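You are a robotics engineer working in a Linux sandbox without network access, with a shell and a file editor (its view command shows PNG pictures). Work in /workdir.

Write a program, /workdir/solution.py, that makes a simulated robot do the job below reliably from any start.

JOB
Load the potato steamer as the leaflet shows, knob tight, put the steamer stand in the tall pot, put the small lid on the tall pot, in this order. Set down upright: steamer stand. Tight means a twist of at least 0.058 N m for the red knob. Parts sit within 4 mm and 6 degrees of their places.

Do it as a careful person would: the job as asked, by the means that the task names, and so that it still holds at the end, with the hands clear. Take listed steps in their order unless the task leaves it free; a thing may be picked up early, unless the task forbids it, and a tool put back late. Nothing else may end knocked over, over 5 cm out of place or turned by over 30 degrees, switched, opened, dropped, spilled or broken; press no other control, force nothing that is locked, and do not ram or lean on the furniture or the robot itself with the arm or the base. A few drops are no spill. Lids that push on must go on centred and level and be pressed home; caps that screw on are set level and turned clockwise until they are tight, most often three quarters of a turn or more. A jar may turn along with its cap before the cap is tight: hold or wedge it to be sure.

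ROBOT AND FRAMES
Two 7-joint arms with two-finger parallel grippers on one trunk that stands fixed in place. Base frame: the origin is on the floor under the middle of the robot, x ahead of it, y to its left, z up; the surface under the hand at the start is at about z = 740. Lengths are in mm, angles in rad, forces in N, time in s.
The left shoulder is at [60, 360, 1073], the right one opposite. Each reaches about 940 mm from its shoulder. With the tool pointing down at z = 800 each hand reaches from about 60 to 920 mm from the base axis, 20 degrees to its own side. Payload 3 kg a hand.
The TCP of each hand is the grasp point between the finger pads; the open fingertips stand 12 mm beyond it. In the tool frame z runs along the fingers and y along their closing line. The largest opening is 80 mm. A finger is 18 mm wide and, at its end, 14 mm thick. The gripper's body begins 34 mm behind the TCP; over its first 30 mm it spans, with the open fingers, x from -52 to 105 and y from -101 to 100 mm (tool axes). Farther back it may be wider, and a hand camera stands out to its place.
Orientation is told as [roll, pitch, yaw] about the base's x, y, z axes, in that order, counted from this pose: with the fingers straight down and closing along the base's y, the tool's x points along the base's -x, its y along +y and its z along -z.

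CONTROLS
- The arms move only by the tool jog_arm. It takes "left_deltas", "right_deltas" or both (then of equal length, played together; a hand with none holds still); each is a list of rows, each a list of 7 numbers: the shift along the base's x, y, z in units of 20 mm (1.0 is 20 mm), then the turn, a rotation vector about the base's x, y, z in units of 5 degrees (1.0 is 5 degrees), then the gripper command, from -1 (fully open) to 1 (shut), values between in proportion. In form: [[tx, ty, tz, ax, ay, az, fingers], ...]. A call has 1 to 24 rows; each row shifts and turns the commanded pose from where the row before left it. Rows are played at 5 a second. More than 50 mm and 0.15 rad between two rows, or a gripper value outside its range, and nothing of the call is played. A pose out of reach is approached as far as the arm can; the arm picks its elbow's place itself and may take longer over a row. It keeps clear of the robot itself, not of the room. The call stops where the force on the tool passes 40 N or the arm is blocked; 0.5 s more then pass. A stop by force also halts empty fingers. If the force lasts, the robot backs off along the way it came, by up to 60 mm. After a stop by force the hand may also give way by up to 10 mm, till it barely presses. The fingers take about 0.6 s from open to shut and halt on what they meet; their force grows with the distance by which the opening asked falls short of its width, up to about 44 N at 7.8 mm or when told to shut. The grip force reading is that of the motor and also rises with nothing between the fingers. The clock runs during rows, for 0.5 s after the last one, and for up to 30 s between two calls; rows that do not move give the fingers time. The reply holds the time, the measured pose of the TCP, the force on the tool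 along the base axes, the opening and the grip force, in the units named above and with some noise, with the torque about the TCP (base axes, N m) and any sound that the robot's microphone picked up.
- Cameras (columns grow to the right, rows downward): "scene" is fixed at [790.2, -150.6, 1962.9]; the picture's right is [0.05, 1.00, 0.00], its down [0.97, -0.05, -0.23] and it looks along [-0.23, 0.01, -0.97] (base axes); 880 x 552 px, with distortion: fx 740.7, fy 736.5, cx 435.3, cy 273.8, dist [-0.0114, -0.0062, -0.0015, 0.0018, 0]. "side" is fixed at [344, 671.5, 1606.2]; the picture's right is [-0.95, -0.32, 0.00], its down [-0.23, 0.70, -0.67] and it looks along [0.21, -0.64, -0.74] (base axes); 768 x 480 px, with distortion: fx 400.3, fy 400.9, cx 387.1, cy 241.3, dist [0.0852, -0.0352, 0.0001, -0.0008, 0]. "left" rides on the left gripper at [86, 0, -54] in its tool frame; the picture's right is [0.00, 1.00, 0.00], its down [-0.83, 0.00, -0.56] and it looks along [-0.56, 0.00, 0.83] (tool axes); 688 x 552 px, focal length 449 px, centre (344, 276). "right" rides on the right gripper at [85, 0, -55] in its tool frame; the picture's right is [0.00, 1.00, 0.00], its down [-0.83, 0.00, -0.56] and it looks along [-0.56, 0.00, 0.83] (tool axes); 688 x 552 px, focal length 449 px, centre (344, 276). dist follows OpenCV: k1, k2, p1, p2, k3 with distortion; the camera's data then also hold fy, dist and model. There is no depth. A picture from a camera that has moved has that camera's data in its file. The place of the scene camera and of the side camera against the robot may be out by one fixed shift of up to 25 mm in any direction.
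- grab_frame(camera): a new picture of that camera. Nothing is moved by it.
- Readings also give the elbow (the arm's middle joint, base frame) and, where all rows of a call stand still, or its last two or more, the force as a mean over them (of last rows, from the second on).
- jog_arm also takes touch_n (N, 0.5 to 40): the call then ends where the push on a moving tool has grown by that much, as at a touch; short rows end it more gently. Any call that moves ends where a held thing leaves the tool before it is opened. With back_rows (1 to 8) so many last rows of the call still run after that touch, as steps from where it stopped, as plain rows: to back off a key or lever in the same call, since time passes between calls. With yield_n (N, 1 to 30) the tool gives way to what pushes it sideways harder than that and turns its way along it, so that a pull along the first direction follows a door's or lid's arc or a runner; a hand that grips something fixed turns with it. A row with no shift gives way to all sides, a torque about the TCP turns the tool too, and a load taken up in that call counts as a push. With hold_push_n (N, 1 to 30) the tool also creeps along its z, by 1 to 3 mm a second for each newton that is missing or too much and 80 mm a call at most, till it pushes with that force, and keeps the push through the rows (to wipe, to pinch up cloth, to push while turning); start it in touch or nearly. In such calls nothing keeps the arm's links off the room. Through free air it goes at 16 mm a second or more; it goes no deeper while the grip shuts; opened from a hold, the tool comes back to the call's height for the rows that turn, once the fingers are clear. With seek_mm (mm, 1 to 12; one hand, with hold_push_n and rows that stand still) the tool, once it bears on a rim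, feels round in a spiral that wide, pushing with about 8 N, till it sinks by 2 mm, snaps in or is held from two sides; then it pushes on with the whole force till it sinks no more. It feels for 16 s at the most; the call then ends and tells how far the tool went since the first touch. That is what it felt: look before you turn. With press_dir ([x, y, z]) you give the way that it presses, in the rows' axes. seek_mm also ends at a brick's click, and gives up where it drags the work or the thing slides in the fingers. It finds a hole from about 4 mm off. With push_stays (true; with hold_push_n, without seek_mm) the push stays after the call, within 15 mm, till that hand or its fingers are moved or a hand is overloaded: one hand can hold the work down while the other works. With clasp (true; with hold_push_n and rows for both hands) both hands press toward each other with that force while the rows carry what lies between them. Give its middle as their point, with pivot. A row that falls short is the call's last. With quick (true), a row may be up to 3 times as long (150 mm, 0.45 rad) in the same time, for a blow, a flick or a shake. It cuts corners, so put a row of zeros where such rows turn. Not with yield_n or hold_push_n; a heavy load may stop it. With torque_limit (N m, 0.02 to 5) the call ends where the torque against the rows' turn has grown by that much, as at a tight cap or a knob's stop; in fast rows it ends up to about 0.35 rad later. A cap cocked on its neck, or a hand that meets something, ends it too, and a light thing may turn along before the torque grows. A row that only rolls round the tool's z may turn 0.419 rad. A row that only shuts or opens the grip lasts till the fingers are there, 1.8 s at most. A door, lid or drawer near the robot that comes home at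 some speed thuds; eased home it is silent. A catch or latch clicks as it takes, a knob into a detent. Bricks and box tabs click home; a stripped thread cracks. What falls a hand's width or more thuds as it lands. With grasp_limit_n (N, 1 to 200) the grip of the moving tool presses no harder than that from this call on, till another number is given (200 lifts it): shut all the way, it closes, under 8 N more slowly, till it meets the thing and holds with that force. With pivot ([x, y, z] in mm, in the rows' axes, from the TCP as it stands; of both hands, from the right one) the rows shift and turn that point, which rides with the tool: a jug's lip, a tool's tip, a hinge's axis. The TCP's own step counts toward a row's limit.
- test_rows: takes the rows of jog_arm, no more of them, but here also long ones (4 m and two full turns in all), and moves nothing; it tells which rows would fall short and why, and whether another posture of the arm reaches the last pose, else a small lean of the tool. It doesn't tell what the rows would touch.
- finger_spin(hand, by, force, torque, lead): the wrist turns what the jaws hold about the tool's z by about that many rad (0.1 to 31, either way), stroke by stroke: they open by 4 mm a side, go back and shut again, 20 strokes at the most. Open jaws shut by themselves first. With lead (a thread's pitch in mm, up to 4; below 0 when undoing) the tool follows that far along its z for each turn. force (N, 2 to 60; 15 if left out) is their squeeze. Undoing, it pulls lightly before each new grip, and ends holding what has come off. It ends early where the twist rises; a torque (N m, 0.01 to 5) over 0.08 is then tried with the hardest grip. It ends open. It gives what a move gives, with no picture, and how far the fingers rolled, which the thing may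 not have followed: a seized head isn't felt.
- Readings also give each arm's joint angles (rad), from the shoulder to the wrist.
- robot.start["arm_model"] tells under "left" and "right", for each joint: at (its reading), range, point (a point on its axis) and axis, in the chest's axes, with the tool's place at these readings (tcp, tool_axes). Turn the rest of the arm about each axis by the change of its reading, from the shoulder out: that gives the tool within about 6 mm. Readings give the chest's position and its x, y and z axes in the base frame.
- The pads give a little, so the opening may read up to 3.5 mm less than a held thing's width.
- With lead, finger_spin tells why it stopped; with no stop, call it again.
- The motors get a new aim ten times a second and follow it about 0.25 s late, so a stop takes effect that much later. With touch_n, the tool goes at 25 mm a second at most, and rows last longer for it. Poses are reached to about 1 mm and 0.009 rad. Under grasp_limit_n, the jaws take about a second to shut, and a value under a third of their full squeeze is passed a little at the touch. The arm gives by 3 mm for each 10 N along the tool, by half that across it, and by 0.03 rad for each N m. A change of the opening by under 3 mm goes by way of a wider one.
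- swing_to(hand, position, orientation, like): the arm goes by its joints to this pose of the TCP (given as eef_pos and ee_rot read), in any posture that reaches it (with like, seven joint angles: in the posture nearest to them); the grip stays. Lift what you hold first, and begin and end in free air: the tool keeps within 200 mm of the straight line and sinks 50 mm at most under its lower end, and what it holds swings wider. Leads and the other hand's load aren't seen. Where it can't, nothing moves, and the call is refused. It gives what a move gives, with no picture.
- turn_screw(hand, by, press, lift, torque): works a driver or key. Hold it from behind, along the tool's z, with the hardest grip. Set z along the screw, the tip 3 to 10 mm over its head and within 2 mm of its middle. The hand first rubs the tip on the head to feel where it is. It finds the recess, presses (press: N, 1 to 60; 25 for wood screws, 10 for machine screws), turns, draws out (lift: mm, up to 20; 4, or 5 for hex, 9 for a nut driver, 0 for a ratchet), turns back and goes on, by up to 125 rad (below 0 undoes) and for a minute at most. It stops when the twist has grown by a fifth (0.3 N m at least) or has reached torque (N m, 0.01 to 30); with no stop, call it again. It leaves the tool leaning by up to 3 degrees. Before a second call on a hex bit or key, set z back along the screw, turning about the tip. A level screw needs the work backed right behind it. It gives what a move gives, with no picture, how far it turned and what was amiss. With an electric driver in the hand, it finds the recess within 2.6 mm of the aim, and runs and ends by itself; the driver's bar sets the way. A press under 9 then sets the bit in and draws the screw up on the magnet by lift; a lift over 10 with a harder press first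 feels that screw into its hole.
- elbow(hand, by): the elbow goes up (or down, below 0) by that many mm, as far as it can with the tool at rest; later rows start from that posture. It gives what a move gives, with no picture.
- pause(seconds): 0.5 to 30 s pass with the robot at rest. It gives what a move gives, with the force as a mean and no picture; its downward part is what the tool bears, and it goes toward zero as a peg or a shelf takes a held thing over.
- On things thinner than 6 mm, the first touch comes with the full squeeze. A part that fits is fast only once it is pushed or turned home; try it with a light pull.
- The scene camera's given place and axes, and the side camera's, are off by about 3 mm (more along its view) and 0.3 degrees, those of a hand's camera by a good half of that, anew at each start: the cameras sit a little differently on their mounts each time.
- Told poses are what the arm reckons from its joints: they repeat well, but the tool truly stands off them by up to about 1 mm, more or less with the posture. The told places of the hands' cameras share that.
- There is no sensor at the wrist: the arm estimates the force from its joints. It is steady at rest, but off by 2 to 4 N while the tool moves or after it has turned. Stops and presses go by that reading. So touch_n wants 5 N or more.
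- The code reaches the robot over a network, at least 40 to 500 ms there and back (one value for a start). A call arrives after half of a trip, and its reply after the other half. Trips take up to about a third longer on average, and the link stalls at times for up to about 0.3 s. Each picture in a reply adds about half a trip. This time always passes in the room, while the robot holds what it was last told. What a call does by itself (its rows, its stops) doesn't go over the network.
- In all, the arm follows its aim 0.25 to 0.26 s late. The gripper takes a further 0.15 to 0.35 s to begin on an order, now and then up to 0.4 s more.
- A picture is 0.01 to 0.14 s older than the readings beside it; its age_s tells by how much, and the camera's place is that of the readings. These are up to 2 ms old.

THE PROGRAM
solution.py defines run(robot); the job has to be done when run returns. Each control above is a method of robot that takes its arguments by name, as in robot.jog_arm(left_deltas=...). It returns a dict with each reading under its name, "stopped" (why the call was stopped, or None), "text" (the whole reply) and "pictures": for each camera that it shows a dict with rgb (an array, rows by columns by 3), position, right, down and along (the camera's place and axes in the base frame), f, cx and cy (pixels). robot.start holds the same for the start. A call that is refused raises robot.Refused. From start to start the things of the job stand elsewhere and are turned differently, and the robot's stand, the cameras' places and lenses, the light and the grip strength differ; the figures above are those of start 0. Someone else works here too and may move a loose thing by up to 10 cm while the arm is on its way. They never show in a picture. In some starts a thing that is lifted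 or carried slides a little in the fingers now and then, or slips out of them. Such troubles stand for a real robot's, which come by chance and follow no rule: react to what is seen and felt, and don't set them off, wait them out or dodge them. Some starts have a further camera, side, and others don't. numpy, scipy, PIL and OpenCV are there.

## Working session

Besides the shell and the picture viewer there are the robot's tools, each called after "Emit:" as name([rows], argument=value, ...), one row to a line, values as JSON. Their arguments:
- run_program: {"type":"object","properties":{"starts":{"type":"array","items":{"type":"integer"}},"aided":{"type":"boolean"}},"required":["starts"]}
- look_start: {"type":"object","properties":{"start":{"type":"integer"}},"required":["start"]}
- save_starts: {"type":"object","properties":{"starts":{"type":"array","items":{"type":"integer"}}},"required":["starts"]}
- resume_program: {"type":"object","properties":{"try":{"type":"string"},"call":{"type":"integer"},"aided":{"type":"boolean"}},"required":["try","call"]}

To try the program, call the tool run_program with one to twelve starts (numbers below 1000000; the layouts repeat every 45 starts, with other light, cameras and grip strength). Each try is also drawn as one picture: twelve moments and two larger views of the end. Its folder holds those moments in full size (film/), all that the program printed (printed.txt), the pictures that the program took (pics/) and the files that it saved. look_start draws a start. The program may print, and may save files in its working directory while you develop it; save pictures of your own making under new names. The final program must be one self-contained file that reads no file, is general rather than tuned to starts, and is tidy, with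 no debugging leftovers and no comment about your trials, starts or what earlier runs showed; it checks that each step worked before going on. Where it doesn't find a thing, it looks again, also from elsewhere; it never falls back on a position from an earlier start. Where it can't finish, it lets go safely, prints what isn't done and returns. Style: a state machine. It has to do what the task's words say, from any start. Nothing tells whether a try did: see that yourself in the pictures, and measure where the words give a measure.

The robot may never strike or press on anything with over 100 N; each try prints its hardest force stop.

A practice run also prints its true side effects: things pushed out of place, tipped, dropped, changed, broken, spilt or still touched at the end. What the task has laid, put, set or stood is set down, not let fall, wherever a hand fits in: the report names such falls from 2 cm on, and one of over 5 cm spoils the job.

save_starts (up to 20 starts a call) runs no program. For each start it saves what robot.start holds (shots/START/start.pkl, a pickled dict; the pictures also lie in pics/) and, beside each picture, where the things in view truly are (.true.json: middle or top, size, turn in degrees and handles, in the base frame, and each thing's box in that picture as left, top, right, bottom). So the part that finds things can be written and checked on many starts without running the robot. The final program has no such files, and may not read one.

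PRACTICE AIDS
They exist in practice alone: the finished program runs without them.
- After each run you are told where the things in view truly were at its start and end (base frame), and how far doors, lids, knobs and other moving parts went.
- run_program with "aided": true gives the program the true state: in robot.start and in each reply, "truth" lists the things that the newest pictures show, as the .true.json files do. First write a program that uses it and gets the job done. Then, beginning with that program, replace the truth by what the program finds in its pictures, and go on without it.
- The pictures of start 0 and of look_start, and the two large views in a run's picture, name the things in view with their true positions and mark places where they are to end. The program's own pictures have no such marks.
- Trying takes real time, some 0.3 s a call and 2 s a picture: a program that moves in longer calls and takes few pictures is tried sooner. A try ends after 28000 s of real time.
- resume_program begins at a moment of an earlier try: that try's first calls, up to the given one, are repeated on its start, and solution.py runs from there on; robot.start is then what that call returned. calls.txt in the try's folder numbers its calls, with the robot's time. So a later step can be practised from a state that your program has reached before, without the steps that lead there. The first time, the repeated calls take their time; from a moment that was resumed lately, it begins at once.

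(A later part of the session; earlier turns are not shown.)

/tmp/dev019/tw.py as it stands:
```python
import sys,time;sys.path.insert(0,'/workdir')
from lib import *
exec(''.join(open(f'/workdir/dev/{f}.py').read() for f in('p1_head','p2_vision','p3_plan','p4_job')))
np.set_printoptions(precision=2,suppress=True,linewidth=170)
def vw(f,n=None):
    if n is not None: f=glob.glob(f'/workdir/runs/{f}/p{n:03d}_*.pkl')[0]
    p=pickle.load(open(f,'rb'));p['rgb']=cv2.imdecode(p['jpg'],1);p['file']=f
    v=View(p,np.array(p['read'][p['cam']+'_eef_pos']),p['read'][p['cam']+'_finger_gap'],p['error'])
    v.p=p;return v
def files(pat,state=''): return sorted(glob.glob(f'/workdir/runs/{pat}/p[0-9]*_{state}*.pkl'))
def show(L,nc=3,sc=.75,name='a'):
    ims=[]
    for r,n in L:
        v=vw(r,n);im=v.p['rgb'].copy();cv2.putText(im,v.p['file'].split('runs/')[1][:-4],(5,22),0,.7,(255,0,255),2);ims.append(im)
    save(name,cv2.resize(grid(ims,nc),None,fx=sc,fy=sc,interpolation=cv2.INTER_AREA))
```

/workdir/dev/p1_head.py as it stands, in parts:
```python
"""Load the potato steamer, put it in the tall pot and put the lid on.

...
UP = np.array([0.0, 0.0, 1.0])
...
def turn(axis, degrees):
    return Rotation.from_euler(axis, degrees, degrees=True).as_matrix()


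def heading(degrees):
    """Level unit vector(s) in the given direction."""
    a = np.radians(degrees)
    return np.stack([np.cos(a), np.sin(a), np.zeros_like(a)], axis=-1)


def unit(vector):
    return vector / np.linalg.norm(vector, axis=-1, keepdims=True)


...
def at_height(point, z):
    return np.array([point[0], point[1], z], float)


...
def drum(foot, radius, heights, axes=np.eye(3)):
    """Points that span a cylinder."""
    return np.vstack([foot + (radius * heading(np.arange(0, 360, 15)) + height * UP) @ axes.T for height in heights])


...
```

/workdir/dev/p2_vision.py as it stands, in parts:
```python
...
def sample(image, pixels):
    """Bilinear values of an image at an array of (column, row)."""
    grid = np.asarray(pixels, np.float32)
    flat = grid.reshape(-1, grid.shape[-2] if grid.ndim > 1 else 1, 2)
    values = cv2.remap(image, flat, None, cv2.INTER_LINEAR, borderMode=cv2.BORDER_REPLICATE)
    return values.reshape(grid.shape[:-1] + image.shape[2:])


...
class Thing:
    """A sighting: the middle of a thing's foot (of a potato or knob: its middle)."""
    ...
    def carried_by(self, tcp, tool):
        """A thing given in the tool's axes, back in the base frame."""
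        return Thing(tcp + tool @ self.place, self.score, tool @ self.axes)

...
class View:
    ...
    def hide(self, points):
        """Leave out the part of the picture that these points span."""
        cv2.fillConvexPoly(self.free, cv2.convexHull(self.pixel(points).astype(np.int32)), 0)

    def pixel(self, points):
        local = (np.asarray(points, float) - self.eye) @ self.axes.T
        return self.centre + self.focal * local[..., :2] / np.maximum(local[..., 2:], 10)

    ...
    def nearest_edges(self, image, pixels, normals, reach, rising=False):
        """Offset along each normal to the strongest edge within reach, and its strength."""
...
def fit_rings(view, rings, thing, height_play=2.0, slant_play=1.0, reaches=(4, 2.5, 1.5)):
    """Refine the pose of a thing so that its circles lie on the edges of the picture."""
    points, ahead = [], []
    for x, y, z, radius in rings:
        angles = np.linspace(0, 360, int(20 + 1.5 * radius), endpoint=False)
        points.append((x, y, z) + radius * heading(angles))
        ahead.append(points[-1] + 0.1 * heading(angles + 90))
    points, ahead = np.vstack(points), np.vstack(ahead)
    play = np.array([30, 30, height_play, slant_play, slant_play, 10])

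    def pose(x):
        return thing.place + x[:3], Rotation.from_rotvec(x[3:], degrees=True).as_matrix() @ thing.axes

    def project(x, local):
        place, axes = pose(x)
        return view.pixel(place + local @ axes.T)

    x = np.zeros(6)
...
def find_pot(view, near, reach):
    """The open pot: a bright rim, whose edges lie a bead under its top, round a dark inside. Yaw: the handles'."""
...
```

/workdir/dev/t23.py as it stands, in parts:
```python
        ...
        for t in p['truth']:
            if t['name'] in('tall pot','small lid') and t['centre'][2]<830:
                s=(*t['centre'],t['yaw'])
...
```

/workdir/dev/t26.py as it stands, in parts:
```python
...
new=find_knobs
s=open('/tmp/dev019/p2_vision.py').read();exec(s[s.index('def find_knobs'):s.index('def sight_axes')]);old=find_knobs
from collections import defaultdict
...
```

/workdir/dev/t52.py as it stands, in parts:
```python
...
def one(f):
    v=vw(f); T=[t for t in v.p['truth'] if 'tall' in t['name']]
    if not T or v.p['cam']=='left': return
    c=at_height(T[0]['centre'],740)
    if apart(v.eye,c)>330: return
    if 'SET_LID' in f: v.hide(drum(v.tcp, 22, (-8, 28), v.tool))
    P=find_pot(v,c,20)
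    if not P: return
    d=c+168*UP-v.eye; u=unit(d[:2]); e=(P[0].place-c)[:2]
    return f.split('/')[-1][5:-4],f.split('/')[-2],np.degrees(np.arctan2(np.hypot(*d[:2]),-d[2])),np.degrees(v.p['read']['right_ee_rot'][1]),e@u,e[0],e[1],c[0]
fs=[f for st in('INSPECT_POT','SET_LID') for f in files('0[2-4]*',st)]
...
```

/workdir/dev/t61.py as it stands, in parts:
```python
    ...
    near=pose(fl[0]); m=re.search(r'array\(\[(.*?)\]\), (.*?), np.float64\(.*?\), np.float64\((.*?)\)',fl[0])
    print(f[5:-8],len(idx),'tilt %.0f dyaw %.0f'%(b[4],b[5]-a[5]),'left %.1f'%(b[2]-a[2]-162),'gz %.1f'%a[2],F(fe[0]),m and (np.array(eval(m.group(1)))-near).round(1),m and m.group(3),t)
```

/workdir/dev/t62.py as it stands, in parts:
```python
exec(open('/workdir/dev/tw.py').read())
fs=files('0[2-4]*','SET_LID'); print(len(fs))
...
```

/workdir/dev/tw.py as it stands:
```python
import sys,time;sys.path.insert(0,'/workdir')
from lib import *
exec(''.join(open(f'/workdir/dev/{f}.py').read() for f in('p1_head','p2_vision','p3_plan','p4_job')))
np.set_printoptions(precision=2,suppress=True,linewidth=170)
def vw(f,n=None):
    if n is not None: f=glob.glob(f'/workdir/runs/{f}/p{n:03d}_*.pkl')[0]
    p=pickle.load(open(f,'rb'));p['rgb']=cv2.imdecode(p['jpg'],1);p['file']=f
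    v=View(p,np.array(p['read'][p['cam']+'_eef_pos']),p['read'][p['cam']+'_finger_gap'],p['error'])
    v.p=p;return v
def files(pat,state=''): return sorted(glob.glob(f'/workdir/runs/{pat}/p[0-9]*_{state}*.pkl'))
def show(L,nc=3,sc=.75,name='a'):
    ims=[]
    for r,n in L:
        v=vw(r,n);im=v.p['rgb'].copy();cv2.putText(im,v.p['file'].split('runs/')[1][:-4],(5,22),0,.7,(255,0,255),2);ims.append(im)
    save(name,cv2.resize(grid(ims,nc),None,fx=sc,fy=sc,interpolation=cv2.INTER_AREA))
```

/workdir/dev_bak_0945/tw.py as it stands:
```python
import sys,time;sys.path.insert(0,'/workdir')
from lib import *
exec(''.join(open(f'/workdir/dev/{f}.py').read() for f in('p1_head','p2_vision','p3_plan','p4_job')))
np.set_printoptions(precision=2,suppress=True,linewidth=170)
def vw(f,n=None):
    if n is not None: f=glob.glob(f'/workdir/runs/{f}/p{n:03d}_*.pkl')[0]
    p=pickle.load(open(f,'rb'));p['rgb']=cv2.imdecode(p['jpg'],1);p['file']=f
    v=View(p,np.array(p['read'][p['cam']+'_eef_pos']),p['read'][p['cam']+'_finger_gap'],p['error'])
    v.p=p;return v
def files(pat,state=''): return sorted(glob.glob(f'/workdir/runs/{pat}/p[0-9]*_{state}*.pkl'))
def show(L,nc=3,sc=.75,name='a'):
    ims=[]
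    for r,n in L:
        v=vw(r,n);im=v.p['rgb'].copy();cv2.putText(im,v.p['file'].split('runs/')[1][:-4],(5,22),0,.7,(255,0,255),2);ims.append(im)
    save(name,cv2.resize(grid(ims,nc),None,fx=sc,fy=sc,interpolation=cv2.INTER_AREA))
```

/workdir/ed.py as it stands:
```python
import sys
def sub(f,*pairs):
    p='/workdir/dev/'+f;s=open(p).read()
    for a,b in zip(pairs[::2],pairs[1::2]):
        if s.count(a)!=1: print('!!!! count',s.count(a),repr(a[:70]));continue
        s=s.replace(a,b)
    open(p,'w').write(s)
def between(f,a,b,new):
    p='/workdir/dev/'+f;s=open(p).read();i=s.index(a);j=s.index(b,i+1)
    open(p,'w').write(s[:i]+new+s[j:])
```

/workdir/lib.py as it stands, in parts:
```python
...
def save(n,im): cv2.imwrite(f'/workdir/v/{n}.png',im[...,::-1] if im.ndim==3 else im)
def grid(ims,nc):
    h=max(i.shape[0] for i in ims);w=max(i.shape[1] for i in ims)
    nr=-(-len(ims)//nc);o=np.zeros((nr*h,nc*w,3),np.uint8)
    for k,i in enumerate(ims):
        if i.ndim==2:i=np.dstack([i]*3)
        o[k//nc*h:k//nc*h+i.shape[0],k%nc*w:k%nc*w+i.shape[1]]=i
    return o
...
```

View /workdir/v/a.png

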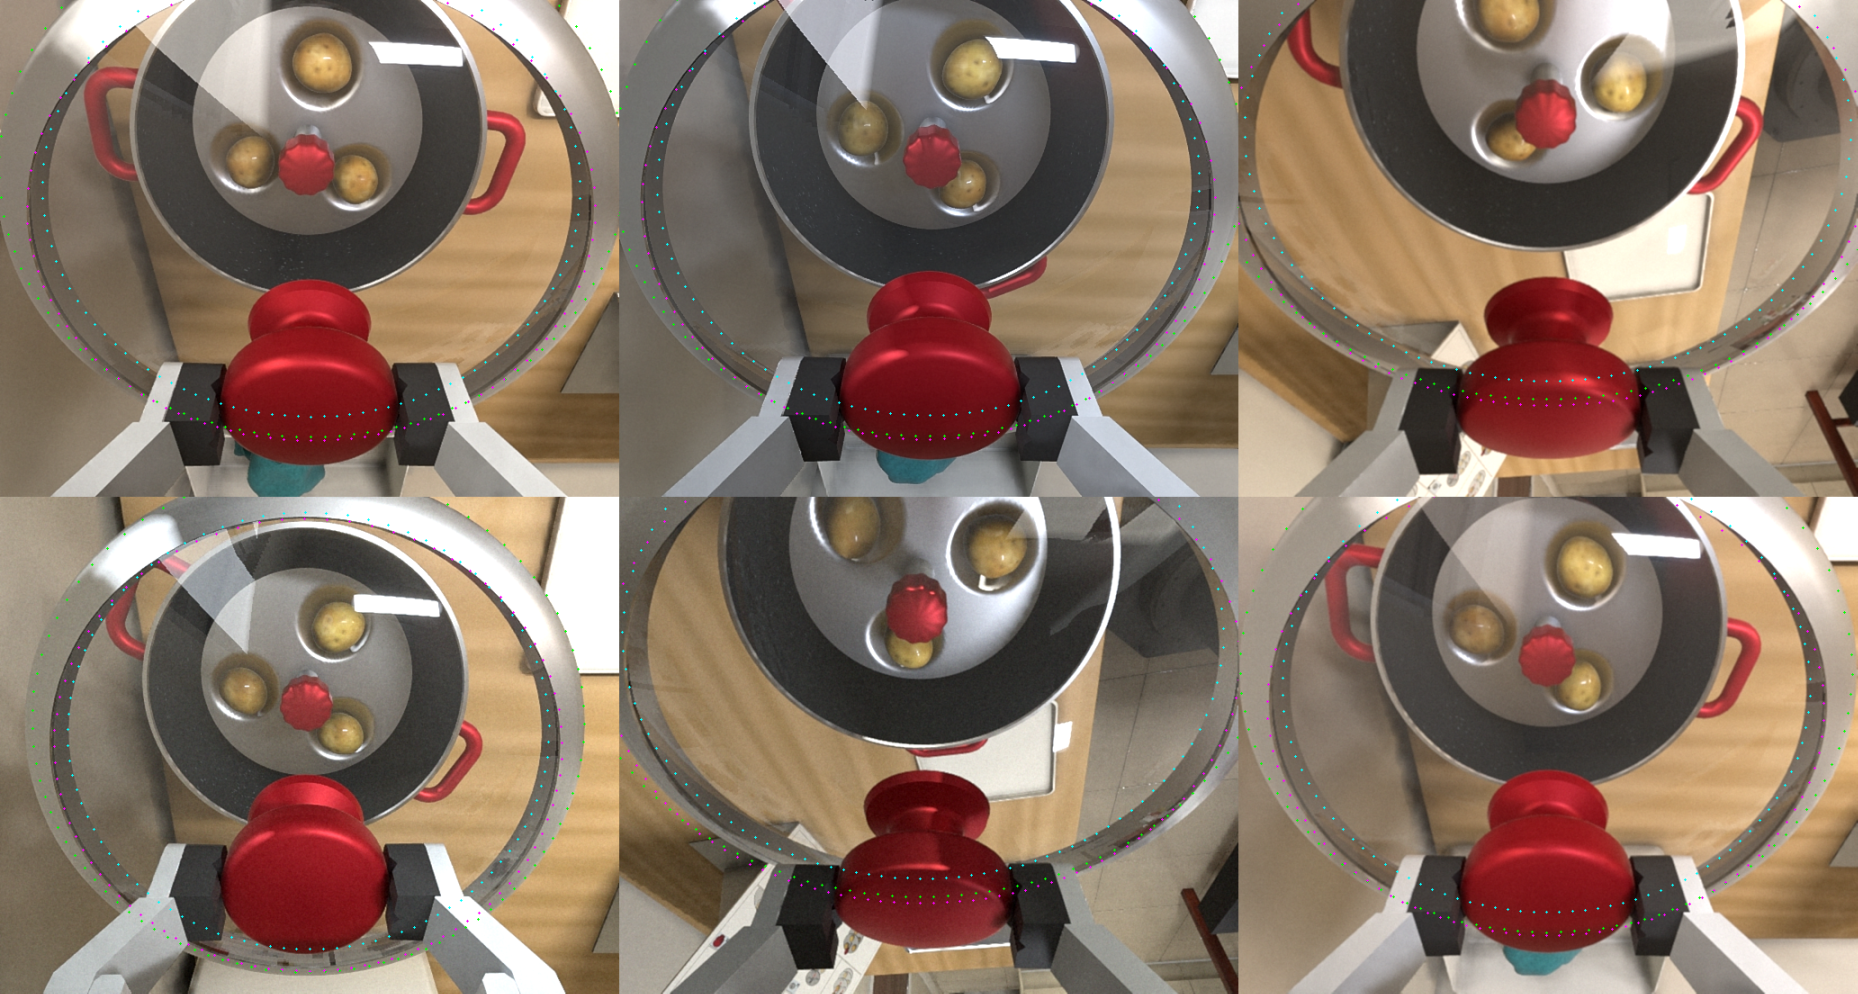

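```bash
cd /workdir; cat > dev/t63.py <<'E'
exec(open('/workdir/dev/tw.py').read())
fs=files('0[2-4]*','SET_LID'); D=[]
for f in fs:
    v=vw(f); T={t['name']:t for t in v.p['truth']}
    if 'small lid' not in T: continue
    h=Thing(*v.p['held'][:1],axes=v.p['held'][1]).carried_by(v.tcp,v.tool)
    foot=np.array(T['small lid']['centre'])-31*UP
    if np.linalg.norm(foot-h.place)>12: print('skip',f,foot-h.place); continue
    v.hide(drum(v.tcp, 22, (-8, 28), v.tool)); D.append((v,h,foot,T))
rings=np.array([(0,0,6,97.4),(0,0,0,87.0),(0,0,13.5,85)],float)
ang=np.arange(0,360,2.)
poses=[Thing(d[2]) for d in D]
for it in range(6):
    use=rings[:2] if it<3 else rings
    poses=[fit_rings(d[0],[tuple(r) for r in use],p,3,2,(10,5,3) if it<3 else (3,2)) for d,p in zip(D,poses)]
    good=[i for i,p in enumerate(poses) if np.linalg.norm(p.place+31*(p.axes[:,2]-UP)-D[i][2])<4]
    dz=np.median([poses[i].place[2]-D[i][2][2] for i in good])
    for k,r in enumerate(rings):
        obs=[]
        for i in good:
            v=D[i][0];p=poses[i]
            if it<4: p=replace(p,place=D[i][2]-31*(p.axes[:,2]-UP))
            pr=lambda z,rad,a=ang,v=v,p=p: v.pixel(p.place+(rad*heading(a)+z*UP)@p.axes.T)
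            px=pr(r[2],r[3]); n=unit(pr(r[2],r[3],ang+.1)-px)[:,::-1]*(1,-1)
            o,s=v.nearest_edges(v.log,px,n,6 if it<4 else 3); w=(sample(v.free,px)>.99)*s/(s+.1)
            obs.append((pr,px,n,o,w))
        x=least_squares(lambda x:np.concatenate([w*(((pr(*x)-px)*n).sum(1)-o) for pr,px,n,o,w in obs]),r[2:],loss='soft_l1').x
        rings[k,2:]=x
    print(it,len(good),dz,rings[:,2:].ravel(),np.median([p.score for p in poses]))
pickle.dump(rings,open('/tmp/rings.pkl','wb'))
for d,p in zip(D,poses):
    v,h,foot,T=d; e=p.place+31*(p.axes[:,2]-UP)-foot; pot=find_pot(v,at_height(T['tall pot']['centre'],740),12) if 'tall pot' in T else []
    R=turn('z',np.degrees(v.p['read']['right_ee_rot'][2]))
    print(v.p['file'][14:-12],'tilt %.0f'%np.degrees(v.p['read']['right_ee_rot'][1]),e@R,'old',(h.place+31*(h.axes[:,2]-UP)-foot)@R,'sl %.1f'%p.slant,T['small lid']['tilt'],'%.2f'%p.score,'pot',pot and ((pot[0].place-T['tall pot']['centre'])@R)[:2])
E
python dev/t63.py
```

```text
0 15 0.20204397243333005 [ 6.5  96.99  0.07 86.63 13.17 85.06] 0.22237607579339635
1 9 0.16868447618821847 [ 6.57 96.73  0.67 86.18 13.4  84.91] 0.28457487990026886
2 8 0.0023679846541995175 [ 6.55 96.45  0.93 85.9  13.53 84.73] 0.26985518581726975
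3 7 -0.03357135065834882 [ 6.73 95.81  0.9  85.82 13.49 84.6 ] 0.2890870727724948
4 6 0.07085259648971487 [ 6.53 96.    0.97 85.68 13.46 84.65] 0.2993503501980549
5 6 0.2417867039345083 [ 6.41 96.14  1.08 85.56 13.44 84.68] 0.2845695709171592
025_start20/p087 tilt 0 [0.79 1.46 5.  ] old [-0.36  0.31  0.  ] sl 3.7 1 0.44 pot [-0.36  0.64]
026_start136/p088 tilt 10 [ 1.23  0.74 11.4 ] old [0.17 1.83 0.25] sl 1.1 0 0.39 pot [0.71 0.27]
026_start185/p084 tilt -10 [-2.58  2.03  0.55] old [ 0.17 -0.57  0.62] sl 3.1 0 0.37 pot [ 0.31 -0.95]
026_start231/p077 tilt 10 [4.8  0.64 5.96] old [0.2  0.87 6.54] sl 7.4 2 0.28 pot [0.86 0.63]
026_start279/p089 tilt 10 [-5.33  5.17 10.86] old [ 0.31  0.32 -0.72] sl 3.1 0 0.25 pot [0.83 0.11]
026_start325/p083 tilt -0 [-4.37 -4.44  1.59] old [0.67 0.34 1.66] sl 3.4 1 0.30 pot [0.51 0.62]
026_start381/p087 tilt 10 [-5.98  3.67 10.85] old [-0.36  0.8  -0.59] sl 3.6 0 0.25 pot [ 0.55 -0.54]
026_start427/p084 tilt -0 [-0.05 -0.79  0.4 ] old [-0.65 -0.39  0.55] sl 0.4 1 0.45 pot [-0.54 -1.28]
026_start473/p087 tilt 0 [ 0.88 -0.41 11.72] old [-1.28  0.03  0.71] sl 1.1 0 0.39 pot [-0.73  0.13]
026_start519/p076 tilt 10 [1.44 1.47 6.98] old [ 0.26 -0.84 -0.73] sl 4.1 1 0.32 pot [ 1.16 -0.14]
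026_start565/p080 tilt -10 [-4.   -0.17  2.13] old [-2.02 -0.45  0.3 ] sl 0.6 0 0.28 pot [-2.07  0.6 ]
026_start611/p093 tilt -0 [ 0.66  0.65 10.26] old [ 0.51  0.86 -0.97] sl 0.8 0 0.34 pot [-1.29  0.53]
026_start658/p074 tilt 10 [ 1.54 -0.27 11.47] old [0.2  0.55 3.8 ] sl 1.7 1 0.40 pot [ 1.11 -0.18]
028_start1043/p129 tilt -10 [-4.84 -0.94  0.46] old [-0.2  -0.3   0.57] sl 1.7 0 0.36 pot [1.1  0.66]
028_start1091/p139 tilt 0 [ 0.47 -0.1  10.97] old [ 0.48 -0.01 -0.42] sl 1.0 0 0.38 pot [0.69 0.99]
028_start1183/p115 tilt 10 [-0.45  0.25  5.55] old [-1.15  0.03 -0.16] sl 3.3 1 0.50 pot [0.45 0.6 ]
028_start1244/p122 tilt -0 [-10.12  -2.53   6.95] old [-0.86  0.17  1.84] sl 3.6 0 0.19 pot [-0.4  -1.19]
028_start900/p117 tilt 10 [-0.68 -2.86  6.77] old [-1.47 -0.21  0.23] sl 5.7 4 0.40 pot [-0.63 -0.52]
029_start1244/p115 tilt -10 [-2.76 -0.62  3.54] old [-1.63 -0.34  0.91] sl 0.5 1 0.24 pot [-0.39 -0.61]
032_start1137/p132 tilt 10 [-2.59  1.12  5.92] old [ 0.21 -0.68 -0.19] sl 3.3 0 0.24 pot [0.41 0.32]
032_start1402/p164 tilt -10 [ 0.27 -0.3   0.07] old [-0.61 -0.17  3.04] sl 2.1 2 0.48 pot [-0.55  0.57]
032_start1402/p167 tilt 20 [4.41 0.36 3.62] old [-1.05  0.63  0.55] sl 8.4 0 0.27 pot [-1.43  0.52]
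032_start1545/p122 tilt 0 [0.36 3.04 7.85] old [0.15 1.17 0.52] sl 3.7 0 0.27 pot [0.45 0.04]
032_start947/p121 tilt 10 [ 1.42 -0.25 10.87] old [-0.22 -0.06  0.05] sl 1.5 1 0.37 pot [0.85 0.47]
034_start1626/p098 tilt 10 [-7.79  6.93  6.92] old [-0.75 -0.72 -0.65] sl 6.7 0 0.26 pot [-0.15 -1.2 ]
034_start1726/p073 tilt 0 [0.14 3.98 8.18] old [ 1.51 -1.48  0.71] sl 4.4 0 0.25 pot [ 0.54 -0.02]
034_start1772/p088 tilt 0 [-3.58 -7.08  4.15] old [ 0.88  0.49 -0.77] sl 3.7 0 0.29 pot [0.65 0.83]
034_start1864/p085 tilt 0 [-10.73  -2.29   4.51] old [-0.33  0.51  0.31] sl 2.0 0 0.34 pot [-0.9   0.19]
034_start1910/p075 tilt 0 [4.23 4.34 8.66] old [ 0.11 -0.52 -0.28] sl 4.9 0 0.25 pot [-1.03 -0.22]
034_start1956/p090 tilt 10 [1.06 2.48 8.24] old [-0.52  1.24  0.78] sl 4.1 0 0.28 pot [ 0.66 -0.4 ]
034_start2002/p095 tilt 0 [ 0.07 -0.83  0.47] old [-0.22 -0.54  0.44] sl 0.8 0 0.43 pot [-0.3  -0.74]
034_start2049/p082 tilt 10 [ 1.3   0.18 11.21] old [-0.48  0.64  2.95] sl 1.7 1 0.35 pot [ 0.72 -0.19]
036_start1680/p116 tilt 0 [-1.96  6.8   5.27] old [-0.27  0.3   4.49] sl 6.4 0 0.26 pot [-1.46  0.16]
036_start2251/p088 tilt 10 [ 0.92  0.35 10.77] old [-0.17  1.93 -0.54] sl 1.3 0 0.40 pot [-0.35  0.82]
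036_start2299/p090 tilt 10 [0.62 1.54 4.62] old [ 0.35 -0.17 -0.97] sl 3.8 0 0.53 pot [ 0.24 -0.82]
036_start2395/p103 tilt 0 [4.23 0.82 7.44] old [0.7  0.49 7.71] sl 5.9 0 0.32 pot [-0.06  0.5 ]
036_start2498/p093 tilt 0 [0.98 1.8  4.84] old [-0.38  0.18 -0.58] sl 4.5 0 0.40 pot [-0.99 -0.31]
039_start2750/p140 tilt 0 [-16.79  -8.99   3.43] old [-0.5   0.36  0.21] sl 6.2 0 0.22 pot [-0.68 -0.17]
039_start2798/p142 tilt -10 [-20.96  14.28   3.32] old [ 0.08 -0.91 -0.13] sl 6.7 0 0.26 pot [0.34 1.1 ]
039_start2847/p107 tilt 10 [1.23 1.2  4.89] old [ 1.58  0.47 -0.1 ] sl 3.0 0 0.54 pot [1.65 0.72]
039_start2895/p144 tilt 0 [-1.67  5.42  7.52] old [-0.95  0.01 -0.57] sl 4.7 2 0.27 pot [0.72 0.65]
039_start2943/p110 tilt 10 [-6.54  0.26  7.47] old [-0.29 -0.24 -0.44] sl 3.6 0 0.22 pot [0.36 0.33]
043_start40/p102 tilt -10 [ -3.39 -11.47   9.19] old [-0.75 -0.93  0.58] sl 7.9 0 0.19 pot [-0.01  0.46]
043_start41/p089 tilt -20 [ 0.81  0.31 -0.36] old [-4.1   0.35  1.6 ] sl 0.7 1 0.50 pot []
043_start41/p099 tilt -20 [-28.25  16.93  10.83] old [-4.65 -0.64  0.63] sl 5.1 1 0.17 pot [-2.58 -0.46]
043_start41/p102 tilt -0 [ 0.95 -1.11 11.53] old [-1.86 -0.1   0.7 ] sl 1.3 0 0.43 pot [-2.15 -0.67]
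043_start86/p099 tilt -20 [-0.32  0.29 -0.66] old [-2.86 -0.22  0.29] sl 0.5 0 0.51 pot [-0.8   0.51]
044_start131/p092 tilt -32 [17.41  9.99  1.04] old [-1.07 -0.31  0.82] sl 1.8 1 0.23 pot [-2.37  0.65]
044_start131/p095 tilt -32 [24.88 -4.4  -1.75] old [-3.58  0.27  0.45] sl 3.5 3 0.23 pot [-2.86  0.5 ]
044_start131/p098 tilt -32 [27.92 -7.12 -2.48] old [-4.96  0.33 -0.6 ] sl 3.4 3 0.22 pot [-3.09  0.56]
044_start131/p101 tilt -32 [6.7  5.35 1.94] old [-2.68  0.4   1.  ] sl 0.9 0 0.23 pot [-2.45  0.65]
044_start176/p134 tilt -32 [ 0.04 14.42  0.81] old [-0.63  0.23 -0.36] sl 3.3 0 0.26 pot [-2.82  0.8 ]
044_start176/p137 tilt -32 [22.5   0.61  0.63] old [-3.12  1.96 -3.99] sl 4.3 3 0.26 pot [-3.7   1.36]
044_start176/p140 tilt -32 [22.26  7.16  0.09] old [-2.41  1.23 -5.36] sl 4.4 3 0.26 pot [-2.86  1.4 ]
044_start176/p143 tilt -32 [-2.89 12.87 -1.2 ] old [-6.9   0.77  1.5 ] sl 3.5 3 0.30 pot [-2.8   1.42]
044_start85/p089 tilt -10 [-15.    -5.19   6.31] old [-1.1  -0.17  0.12] sl 2.6 0 0.21 pot [0.88 1.11]
```

```bash
cd /workdir; cat > dev/t64.py <<'E'
exec(open('/workdir/dev/t63.py').read().split('rings=np')[0])
ims=[]
R=[(0,0,6.5,97.4),(0,0,0,87.0)]
for d in [D[i] for i in (1,8,2,47)]:
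    v=d[0]; p=fit_rings(v,R,Thing(d[2]),3,2,(10,5,3)); print(p.place-d[2],p.yaw,p.slant,p.score)
    im=np.clip(v.rgb*1.5,0,255).astype(np.uint8)
    for h,c in ((Thing(d[2]),(0,255,0)),(p,(255,0,255))):
      for (x,y,z,r) in R:
        for q in v.pixel(h.place+(r*heading(np.arange(0,360,4))+z*UP)@h.axes.T): cv2.circle(im,tuple(np.rint(q).astype(int)),1,c,-1)
    ims.append(im)
save('a',grid(ims,2))
E
python dev/t64.py
```

```text
[-2.34 -1.29  1.96] -1.3448430282491501 0.5348625114042597 0.21092631022135416
[-4.22 -0.29  2.69] -4.3645012550834705 0.16311281005305805 0.13496524
[-0.88 -2.76  1.64] -0.8251323849351265 1.9956022777066398 0.2653851
[12.47 -2.21  2.26] -3.4747220566614954 1.5097320299893269 0.22666888
```

View /workdir/v/a.png

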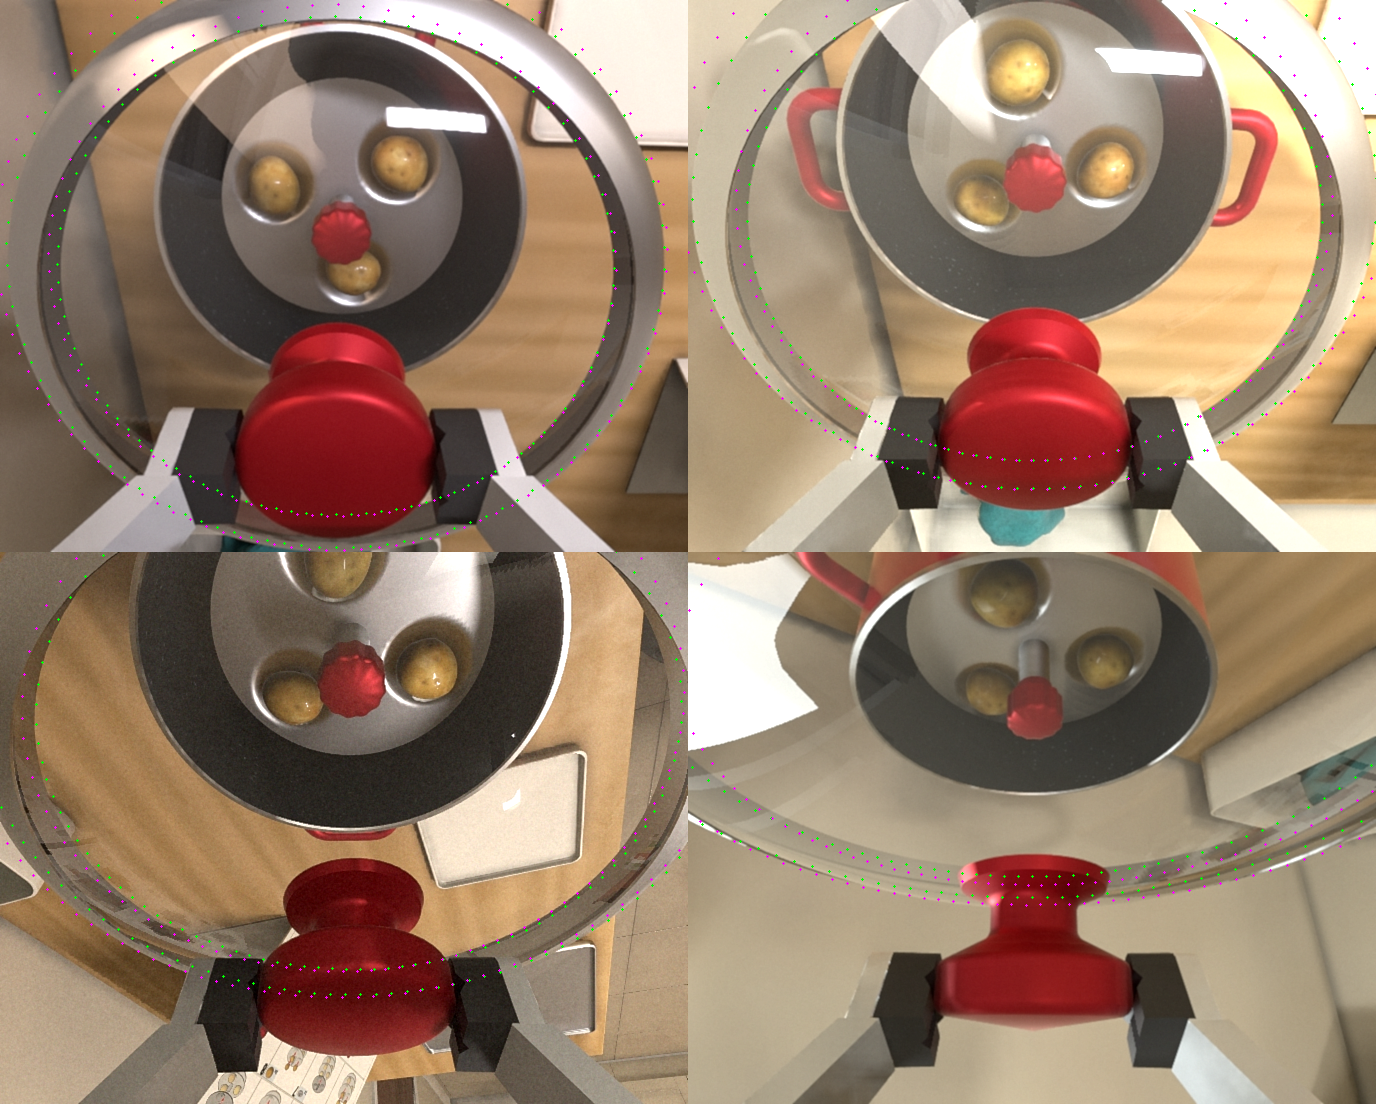

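```bash
cd /workdir; cat > dev/t65.py <<'E'
exec(open('/workdir/dev/t63.py').read().split('rings=np')[0])
ims=[]
R=[(0,0,6.5,97.4),(0,0,0,87.0)]
ang=np.arange(0,360,3.)
for d in [D[i] for i in (1,8)]:
    v=d[0]; im=np.clip(v.rgb*1.5,0,255).astype(np.uint8)
    for r in R:
        pr=lambda a: v.pixel(d[2]+(r[3]*heading(a)+r[2]*UP))
        px=pr(ang); n=unit(pr(ang+.1)-px)[:,::-1]*(1,-1); o,s=v.nearest_edges(v.log,px,n,10); w=(sample(v.free,px)>.99)*s/(s+.1)
        print(o[w>0].round(0).astype(int)); print(w[w>0].round(1))
    for rs in [(10,),(5,),(3,),(10,5),(5,3)]:
        p=fit_rings(v,R,Thing(d[2]),3,2,rs); print(rs,p.place-d[2],p.yaw,p.slant,p.score)
E
python dev/t65.py
```

```text
[10 -3 -3 -3 -3 -3 -3 -2 -2 -2 -2 -1 -1  0  0  0  1  1  0  0  1  1  0  2  2  2  2  2  2  2  2  2  3  5  5  5  5  4  4  4  5  3  4  4  3  3  3  2  2  2  2  0  0  0 -1 -1
 -2 -2 -2 -3 -3 -4 -4 -4 -4 -4]
[0.7 0.7 0.6 0.7 0.7 0.6 0.7 0.7 0.6 0.6 0.6 0.6 0.7 0.8 0.8 0.8 0.8 0.8 0.7 0.8 0.8 0.8 0.9 0.9 0.9 0.9 0.9 0.9 0.9 0.9 0.9 0.8 0.8 0.7 0.7 0.6 0.6 0.7 0.7 0.8 0.6 0.3
 0.3 0.5 0.4 0.4 0.4 0.4 0.5 0.4 0.2 0.3 0.3 0.5 0.7 0.8 0.8 0.8 0.8 0.8 0.8 0.8 0.8 0.7 0.8 0.8]
[  0   0   0   0   0   0   0   0   0   1   0   1   1   1   1   1   1   1   1   1   2   2   2   2 -10   2   2  -6  -5  -4  -3  -2  -2   0   0   1   2   2   2   2   2   2
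   2   1   1   5   0   0   0  -1  -2  -2  -4  -4  -6   5  -9 -10   4   4   4   4   4   4   3   3   2   3   2   2   2   2   1   1   1   1   0   0 -10  -2   3]
[0.9 0.8 0.9 0.9 0.8 0.8 0.8 0.8 0.9 0.8 0.9 0.9 0.9 0.9 0.9 0.9 0.9 0.9 0.9 0.9 0.9 0.9 0.9 0.9 0.9 0.9 0.9 0.9 0.9 0.9 0.9 0.9 0.9 0.9 0.9 0.9 0.9 0.9 0.9 0.9 0.9 0.9
 0.9 0.7 0.9 0.7 0.8 0.9 0.9 0.9 0.9 0.9 0.9 0.9 0.9 0.9 0.9 0.9 0.8 0.8 0.8 0.9 0.9 0.8 0.8 0.8 0.8 0.8 0.8 0.8 0.7 0.7 0.7 0.4 0.3 0.3 0.3 0.4 0.5 0.6 0.8]
(10,) [-1.88  0.52  2.96] -12.712481886352435 1.5653754906953559 0.38466636339823407
(5,) [-1.59  0.61  2.7 ] -12.161087484436 1.556641581681016 0.47165695826212567
(3,) [-0.57  0.35  1.23] -7.95431799246678 1.2378733094780268 0.4721500476201375
(10, 5) [-2.09 -0.38  2.61] -4.624218142099576 0.6252450280462051 0.2462737994958024
(5, 3) [-1.    0.72  3.18] -7.273579212893916 1.5767999982778784 0.15317083056507214
[ 9 10 10  9 10 -2 -2 -2 -2 -2 -2 -2 -2 -2 -1 -1  0  0  1 -6  2  2  2  2 -4  2  2  1  1 -8  0 -5  2  0 -1 -1  0 -1 -2 -2 -2 -2 -2 -2 -3 -3 -3 -3 -3 -3 -3 -3 -3 -3 10  9
  9]
[0.8 0.8 0.8 0.8 0.8 0.7 0.7 0.8 0.7 0.8 0.8 0.7 0.7 0.8 0.7 0.7 0.7 0.7 0.8 0.7 0.9 0.8 0.9 0.9 0.7 0.6 0.6 0.6 0.5 0.3 0.3 0.2 0.2 0.4 0.4 0.4 0.7 0.8 0.8 0.8 0.8 0.8
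 0.7 0.7 0.7 0.8 0.8 0.8 0.8 0.8 0.8 0.7 0.7 0.7 0.8 0.8 0.8]
[ 1  1  1  2  2  2  2  2  1  2  1  2  2  2  2  1  2  2  2  2  2  2  2  2  2 -8 -7 -5 -3 -2  0  1  3  4  4  2  0  0 -2 -4 -6 -8 -9  2  2  2  2  1  1  1  1  0  1  1  0  0
  0  0  1  1  0  1  0  1 -3  4  5  1]
[0.8 0.8 0.8 0.8 0.8 0.8 0.8 0.8 0.8 0.8 0.8 0.8 0.8 0.8 0.8 0.8 0.9 0.9 0.9 0.9 0.9 0.9 0.9 0.9 0.9 0.9 0.9 0.9 0.9 0.9 0.9 0.9 0.9 0.9 0.8 0.8 0.9 0.9 0.9 0.9 0.9 0.9
 0.9 0.8 0.8 0.8 0.8 0.8 0.8 0.7 0.7 0.7 0.7 0.6 0.7 0.7 0.7 0.5 0.4 0.5 0.5 0.4 0.6 0.5 0.4 0.5 0.5 0.7]
(10,) [-2.84 -0.08  4.09] -15.359621335658469 0.1863515677220487 0.2948699859251459
(5,) [-2.68 -0.04  4.09] -15.076611678937258 0.5315877183445343 0.37973385546580857
(3,) [-0.06  0.16  0.7 ] -5.88282978990756 0.5784412298487575 0.4421844482421875
(10, 5) [-2.92  0.04  3.55] -9.251276265083726 1.320384603323973 0.13755585
(5, 3) [-2.26 -0.01  4.39] -9.645819146956677 1.068720843436246 0.08875623
```

```bash
cd /workdir; python - <<'E'
from ed import *
sub('p2_vision.py',"""    play = np.array([30, 30, height_play, slant_play, slant_play, 10])
""","""    shows_yaw = any(x or y for x, y, _, _ in rings)
    play = np.array([30, 30, height_play, slant_play, slant_play, 10 if shows_yaw else 0.01])
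""")
E
python dev/t63.py
```

```text
0 48 -0.2931418471100642 [ 5.5  97.85 -0.57 87.25 12.91 85.45] 0.3911665081977844
1 49 -0.18347357488482885 [ 5.43 98.01 -1.07 87.47 12.56 85.68] 0.4338794946670532
2 49 -0.04873636354716382 [ 5.9  97.81 -1.36 87.55 12.21 85.82] 0.4509728231503425
3 48 -0.060108732115338626 [ 6.08 97.75 -1.69 87.62 11.85 85.99] 0.4630957111235588
4 48 0.012464275930824442 [ 6.47 97.56 -1.8  87.55 11.6  86.16] 0.49132616163085274
5 48 0.07798856411938004 [ 6.66 97.44 -1.81 87.48 11.37 86.29] 0.5922322771650679
025_start20/p087 tilt 0 [ 0.63  0.13 -0.02] old [-0.36  0.31  0.  ] sl 0.2 1 0.58 pot [-0.37  0.64]
026_start136/p088 tilt 10 [0.45 0.86 0.39] old [0.17 1.83 0.25] sl 0.9 0 0.65 pot [0.73 0.27]
026_start185/p084 tilt -10 [ 1.31 -0.12  0.61] old [ 0.17 -0.57  0.62] sl 1.2 0 0.51 pot [ 0.29 -0.97]
026_start231/p077 tilt 10 [ 0.58  0.17 -0.22] old [0.2  0.87 6.54] sl 2.2 2 0.67 pot [0.84 0.64]
026_start279/p089 tilt 10 [-0.11  0.23 -0.49] old [ 0.31  0.32 -0.72] sl 1.2 0 0.60 pot [0.84 0.11]
026_start325/p083 tilt -0 [ 0.73 -0.37  1.15] old [0.67 0.34 1.66] sl 1.4 1 0.51 pot [0.52 0.62]
026_start381/p087 tilt 10 [ 0.73 -0.16 -0.02] old [-0.36  0.8  -0.59] sl 0.7 0 0.69 pot [ 0.55 -0.54]
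026_start427/p084 tilt -0 [ 1.03 -0.66  0.65] old [-0.65 -0.39  0.55] sl 0.8 1 0.55 pot [-0.58 -1.27]
026_start473/p087 tilt 0 [ 0.55 -0.15  0.65] old [-1.28  0.03  0.71] sl 0.2 0 0.66 pot [-0.77  0.12]
026_start519/p076 tilt 10 [ 0.67 -0.67 -0.41] old [ 0.26 -0.84 -0.73] sl 0.6 1 0.61 pot [ 1.15 -0.16]
026_start565/p080 tilt -10 [0.73 0.31 0.52] old [-2.02 -0.45  0.3 ] sl 0.2 0 0.42 pot [-2.1  0.6]
026_start611/p093 tilt -0 [ 0.1   0.48 -0.76] old [ 0.51  0.86 -0.97] sl 1.3 0 0.58 pot [-1.3   0.51]
026_start658/p074 tilt 10 [ 0.33 -0.37  0.29] old [0.2  0.55 3.8 ] sl 1.1 1 0.57 pot [ 1.09 -0.16]
028_start1043/p129 tilt -10 [ 1.26 -0.04  0.83] old [-0.2  -0.3   0.57] sl 0.6 0 0.60 pot [1.06 0.68]
028_start1091/p139 tilt 0 [ 0.5   0.44 -0.2 ] old [ 0.48 -0.01 -0.42] sl 0.7 0 0.59 pot [0.69 1.01]
028_start1183/p115 tilt 10 [-0.5  -0.64 -0.02] old [-1.15  0.03 -0.16] sl 0.5 1 0.66 pot [0.46 0.59]
028_start1244/p122 tilt -0 [0.45 0.37 1.79] old [-0.86  0.17  1.84] sl 0.4 0 0.53 pot [-0.41 -1.18]
028_start900/p117 tilt 10 [ 0.3  -0.99  0.77] old [-1.47 -0.21  0.23] sl 4.0 4 0.63 pot [-0.57 -0.54]
029_start1244/p115 tilt -10 [ 1.21 -0.11  1.12] old [-1.63 -0.34  0.91] sl 0.5 1 0.44 pot [-0.36 -0.64]
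032_start1137/p132 tilt 10 [ 0.17 -0.29 -0.11] old [ 0.21 -0.68 -0.19] sl 0.5 0 0.67 pot [0.42 0.33]
032_start1402/p164 tilt -10 [ 2.9  -0.26  1.  ] old [-0.61 -0.17  3.04] sl 2.0 2 0.50 pot [-0.55  0.56]
032_start1402/p167 tilt 20 [-0.01  0.71  0.1 ] old [-1.05  0.63  0.55] sl 0.7 0 0.68 pot [-1.44  0.51]
032_start1545/p122 tilt 0 [0.19 0.24 0.41] old [0.15 1.17 0.52] sl 0.9 0 0.53 pot [0.45 0.02]
032_start947/p121 tilt 10 [ 0.13  0.44 -0.05] old [-0.22 -0.06  0.05] sl 1.6 1 0.68 pot [0.86 0.48]
034_start1626/p098 tilt 10 [ 0.25 -0.41 -0.78] old [-0.75 -0.72 -0.65] sl 0.7 0 0.60 pot [-0.15 -1.2 ]
034_start1726/p073 tilt 0 [ 1.38 -0.48  0.4 ] old [ 1.51 -1.48  0.71] sl 0.7 0 0.65 pot [ 0.55 -0.02]
034_start1772/p088 tilt 0 [ 0.75  0.68 -0.51] old [ 0.88  0.49 -0.77] sl 0.9 0 0.63 pot [0.7  0.83]
034_start1864/p085 tilt 0 [ 0.98 -0.02  0.04] old [-0.33  0.51  0.31] sl 0.6 0 0.63 pot [-1.01  0.25]
034_start1910/p075 tilt 0 [ 0.54 -0.44 -0.38] old [ 0.11 -0.52 -0.28] sl 0.7 0 0.55 pot [-1.03 -0.22]
034_start1956/p090 tilt 10 [-0.01  0.11  0.73] old [-0.52  1.24  0.78] sl 0.7 0 0.63 pot [ 0.66 -0.41]
034_start2002/p095 tilt 0 [ 2.13 -2.31  0.15] old [-0.22 -0.54  0.44] sl 1.7 0 0.42 pot [-0.3  -0.72]
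034_start2049/p082 tilt 10 [0.11 0.23 0.05] old [-0.48  0.64  2.95] sl 0.9 1 0.60 pot [ 0.72 -0.19]
036_start1680/p116 tilt 0 [ 0.57 -0.4  -0.93] old [-0.27  0.3   4.49] sl 1.0 0 0.64 pot [-1.41  0.16]
036_start2251/p088 tilt 10 [-0.    0.67 -0.34] old [-0.17  1.93 -0.54] sl 0.7 0 0.61 pot [-0.28  0.83]
036_start2299/p090 tilt 10 [ 0.44  0.51 -0.89] old [ 0.35 -0.17 -0.97] sl 0.8 0 0.61 pot [ 0.23 -0.82]
036_start2395/p103 tilt 0 [ 1.09  0.66 -0.03] old [0.7  0.49 7.71] sl 0.7 0 0.63 pot [-0.05  0.5 ]
036_start2498/p093 tilt 0 [ 0.37 -0.21 -0.16] old [-0.38  0.18 -0.58] sl 0.5 0 0.56 pot [-0.88 -0.34]
039_start2750/p140 tilt 0 [0.91 0.23 0.42] old [-0.5   0.36  0.21] sl 0.6 0 0.61 pot [-0.65 -0.2 ]
039_start2798/p142 tilt -10 [1.6  0.54 0.05] old [ 0.08 -0.91 -0.13] sl 0.3 0 0.54 pot [0.19 1.05]
039_start2847/p107 tilt 10 [ 0.96  0.72 -0.53] old [ 1.58  0.47 -0.1 ] sl 0.9 0 0.62 pot [1.65 0.72]
039_start2895/p144 tilt 0 [ 0.22  0.11 -0.12] old [-0.95  0.01 -0.57] sl 2.8 2 0.61 pot [0.76 0.64]
039_start2943/p110 tilt 10 [-0.12  0.39 -0.2 ] old [-0.29 -0.24 -0.44] sl 0.8 0 0.61 pot [0.36 0.33]
043_start40/p102 tilt -10 [1.52 0.08 0.49] old [-0.75 -0.93  0.58] sl 0.3 0 0.51 pot [-0.02  0.44]
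043_start41/p089 tilt -20 [3.56 0.31 0.56] old [-4.1   0.35  1.6 ] sl 1.0 1 0.43 pot []
043_start41/p099 tilt -20 [ 2.57 -1.01  0.5 ] old [-4.65 -0.64  0.63] sl 1.3 1 0.39 pot [-2.59 -0.46]
043_start41/p102 tilt -0 [ 0.81 -0.71  0.48] old [-1.86 -0.1   0.7 ] sl 0.3 0 0.59 pot [-2.08 -0.68]
043_start86/p099 tilt -20 [2.58 0.3  0.31] old [-2.86 -0.22  0.29] sl 1.0 0 0.43 pot [-0.81  0.51]
044_start131/p092 tilt -32 [-8.52 -9.67  2.97] old [-1.07 -0.31  0.82] sl 3.4 1 0.25 pot [-2.18  0.59]
044_start131/p095 tilt -32 [25.27 -3.06 -1.57] old [-3.58  0.27  0.45] sl 4.0 3 0.21 pot [-0.52  0.11]
044_start131/p098 tilt -32 [26.79 -3.83 -2.82] old [-4.96  0.33 -0.6 ] sl 3.0 3 0.21 pot [-2.84  0.48]
044_start131/p101 tilt -32 [-5.82 -9.22  2.31] old [-2.68  0.4   1.  ] sl 2.2 0 0.26 pot [-2.44  0.6 ]
044_start176/p134 tilt -32 [ 5.81  3.92 -0.22] old [-0.63  0.23 -0.36] sl 2.6 0 0.35 pot [-2.56  0.9 ]
044_start176/p137 tilt -32 [22.53  4.08  0.37] old [-3.12  1.96 -3.99] sl 3.3 3 0.23 pot [-3.31  1.37]
044_start176/p140 tilt -32 [22.13  9.63 -0.3 ] old [-2.41  1.23 -5.36] sl 3.6 3 0.26 pot [-0.39  1.31]
044_start176/p143 tilt -32 [-20.8    5.66   0.79] old [-6.9   0.77  1.5 ] sl 1.6 3 0.28 pot [-0.28  1.25]
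044_start85/p089 tilt -10 [ 1.99 -0.23  0.6 ] old [-1.1  -0.17  0.12] sl 0.2 0 0.59 pot [0.9  1.11]
```

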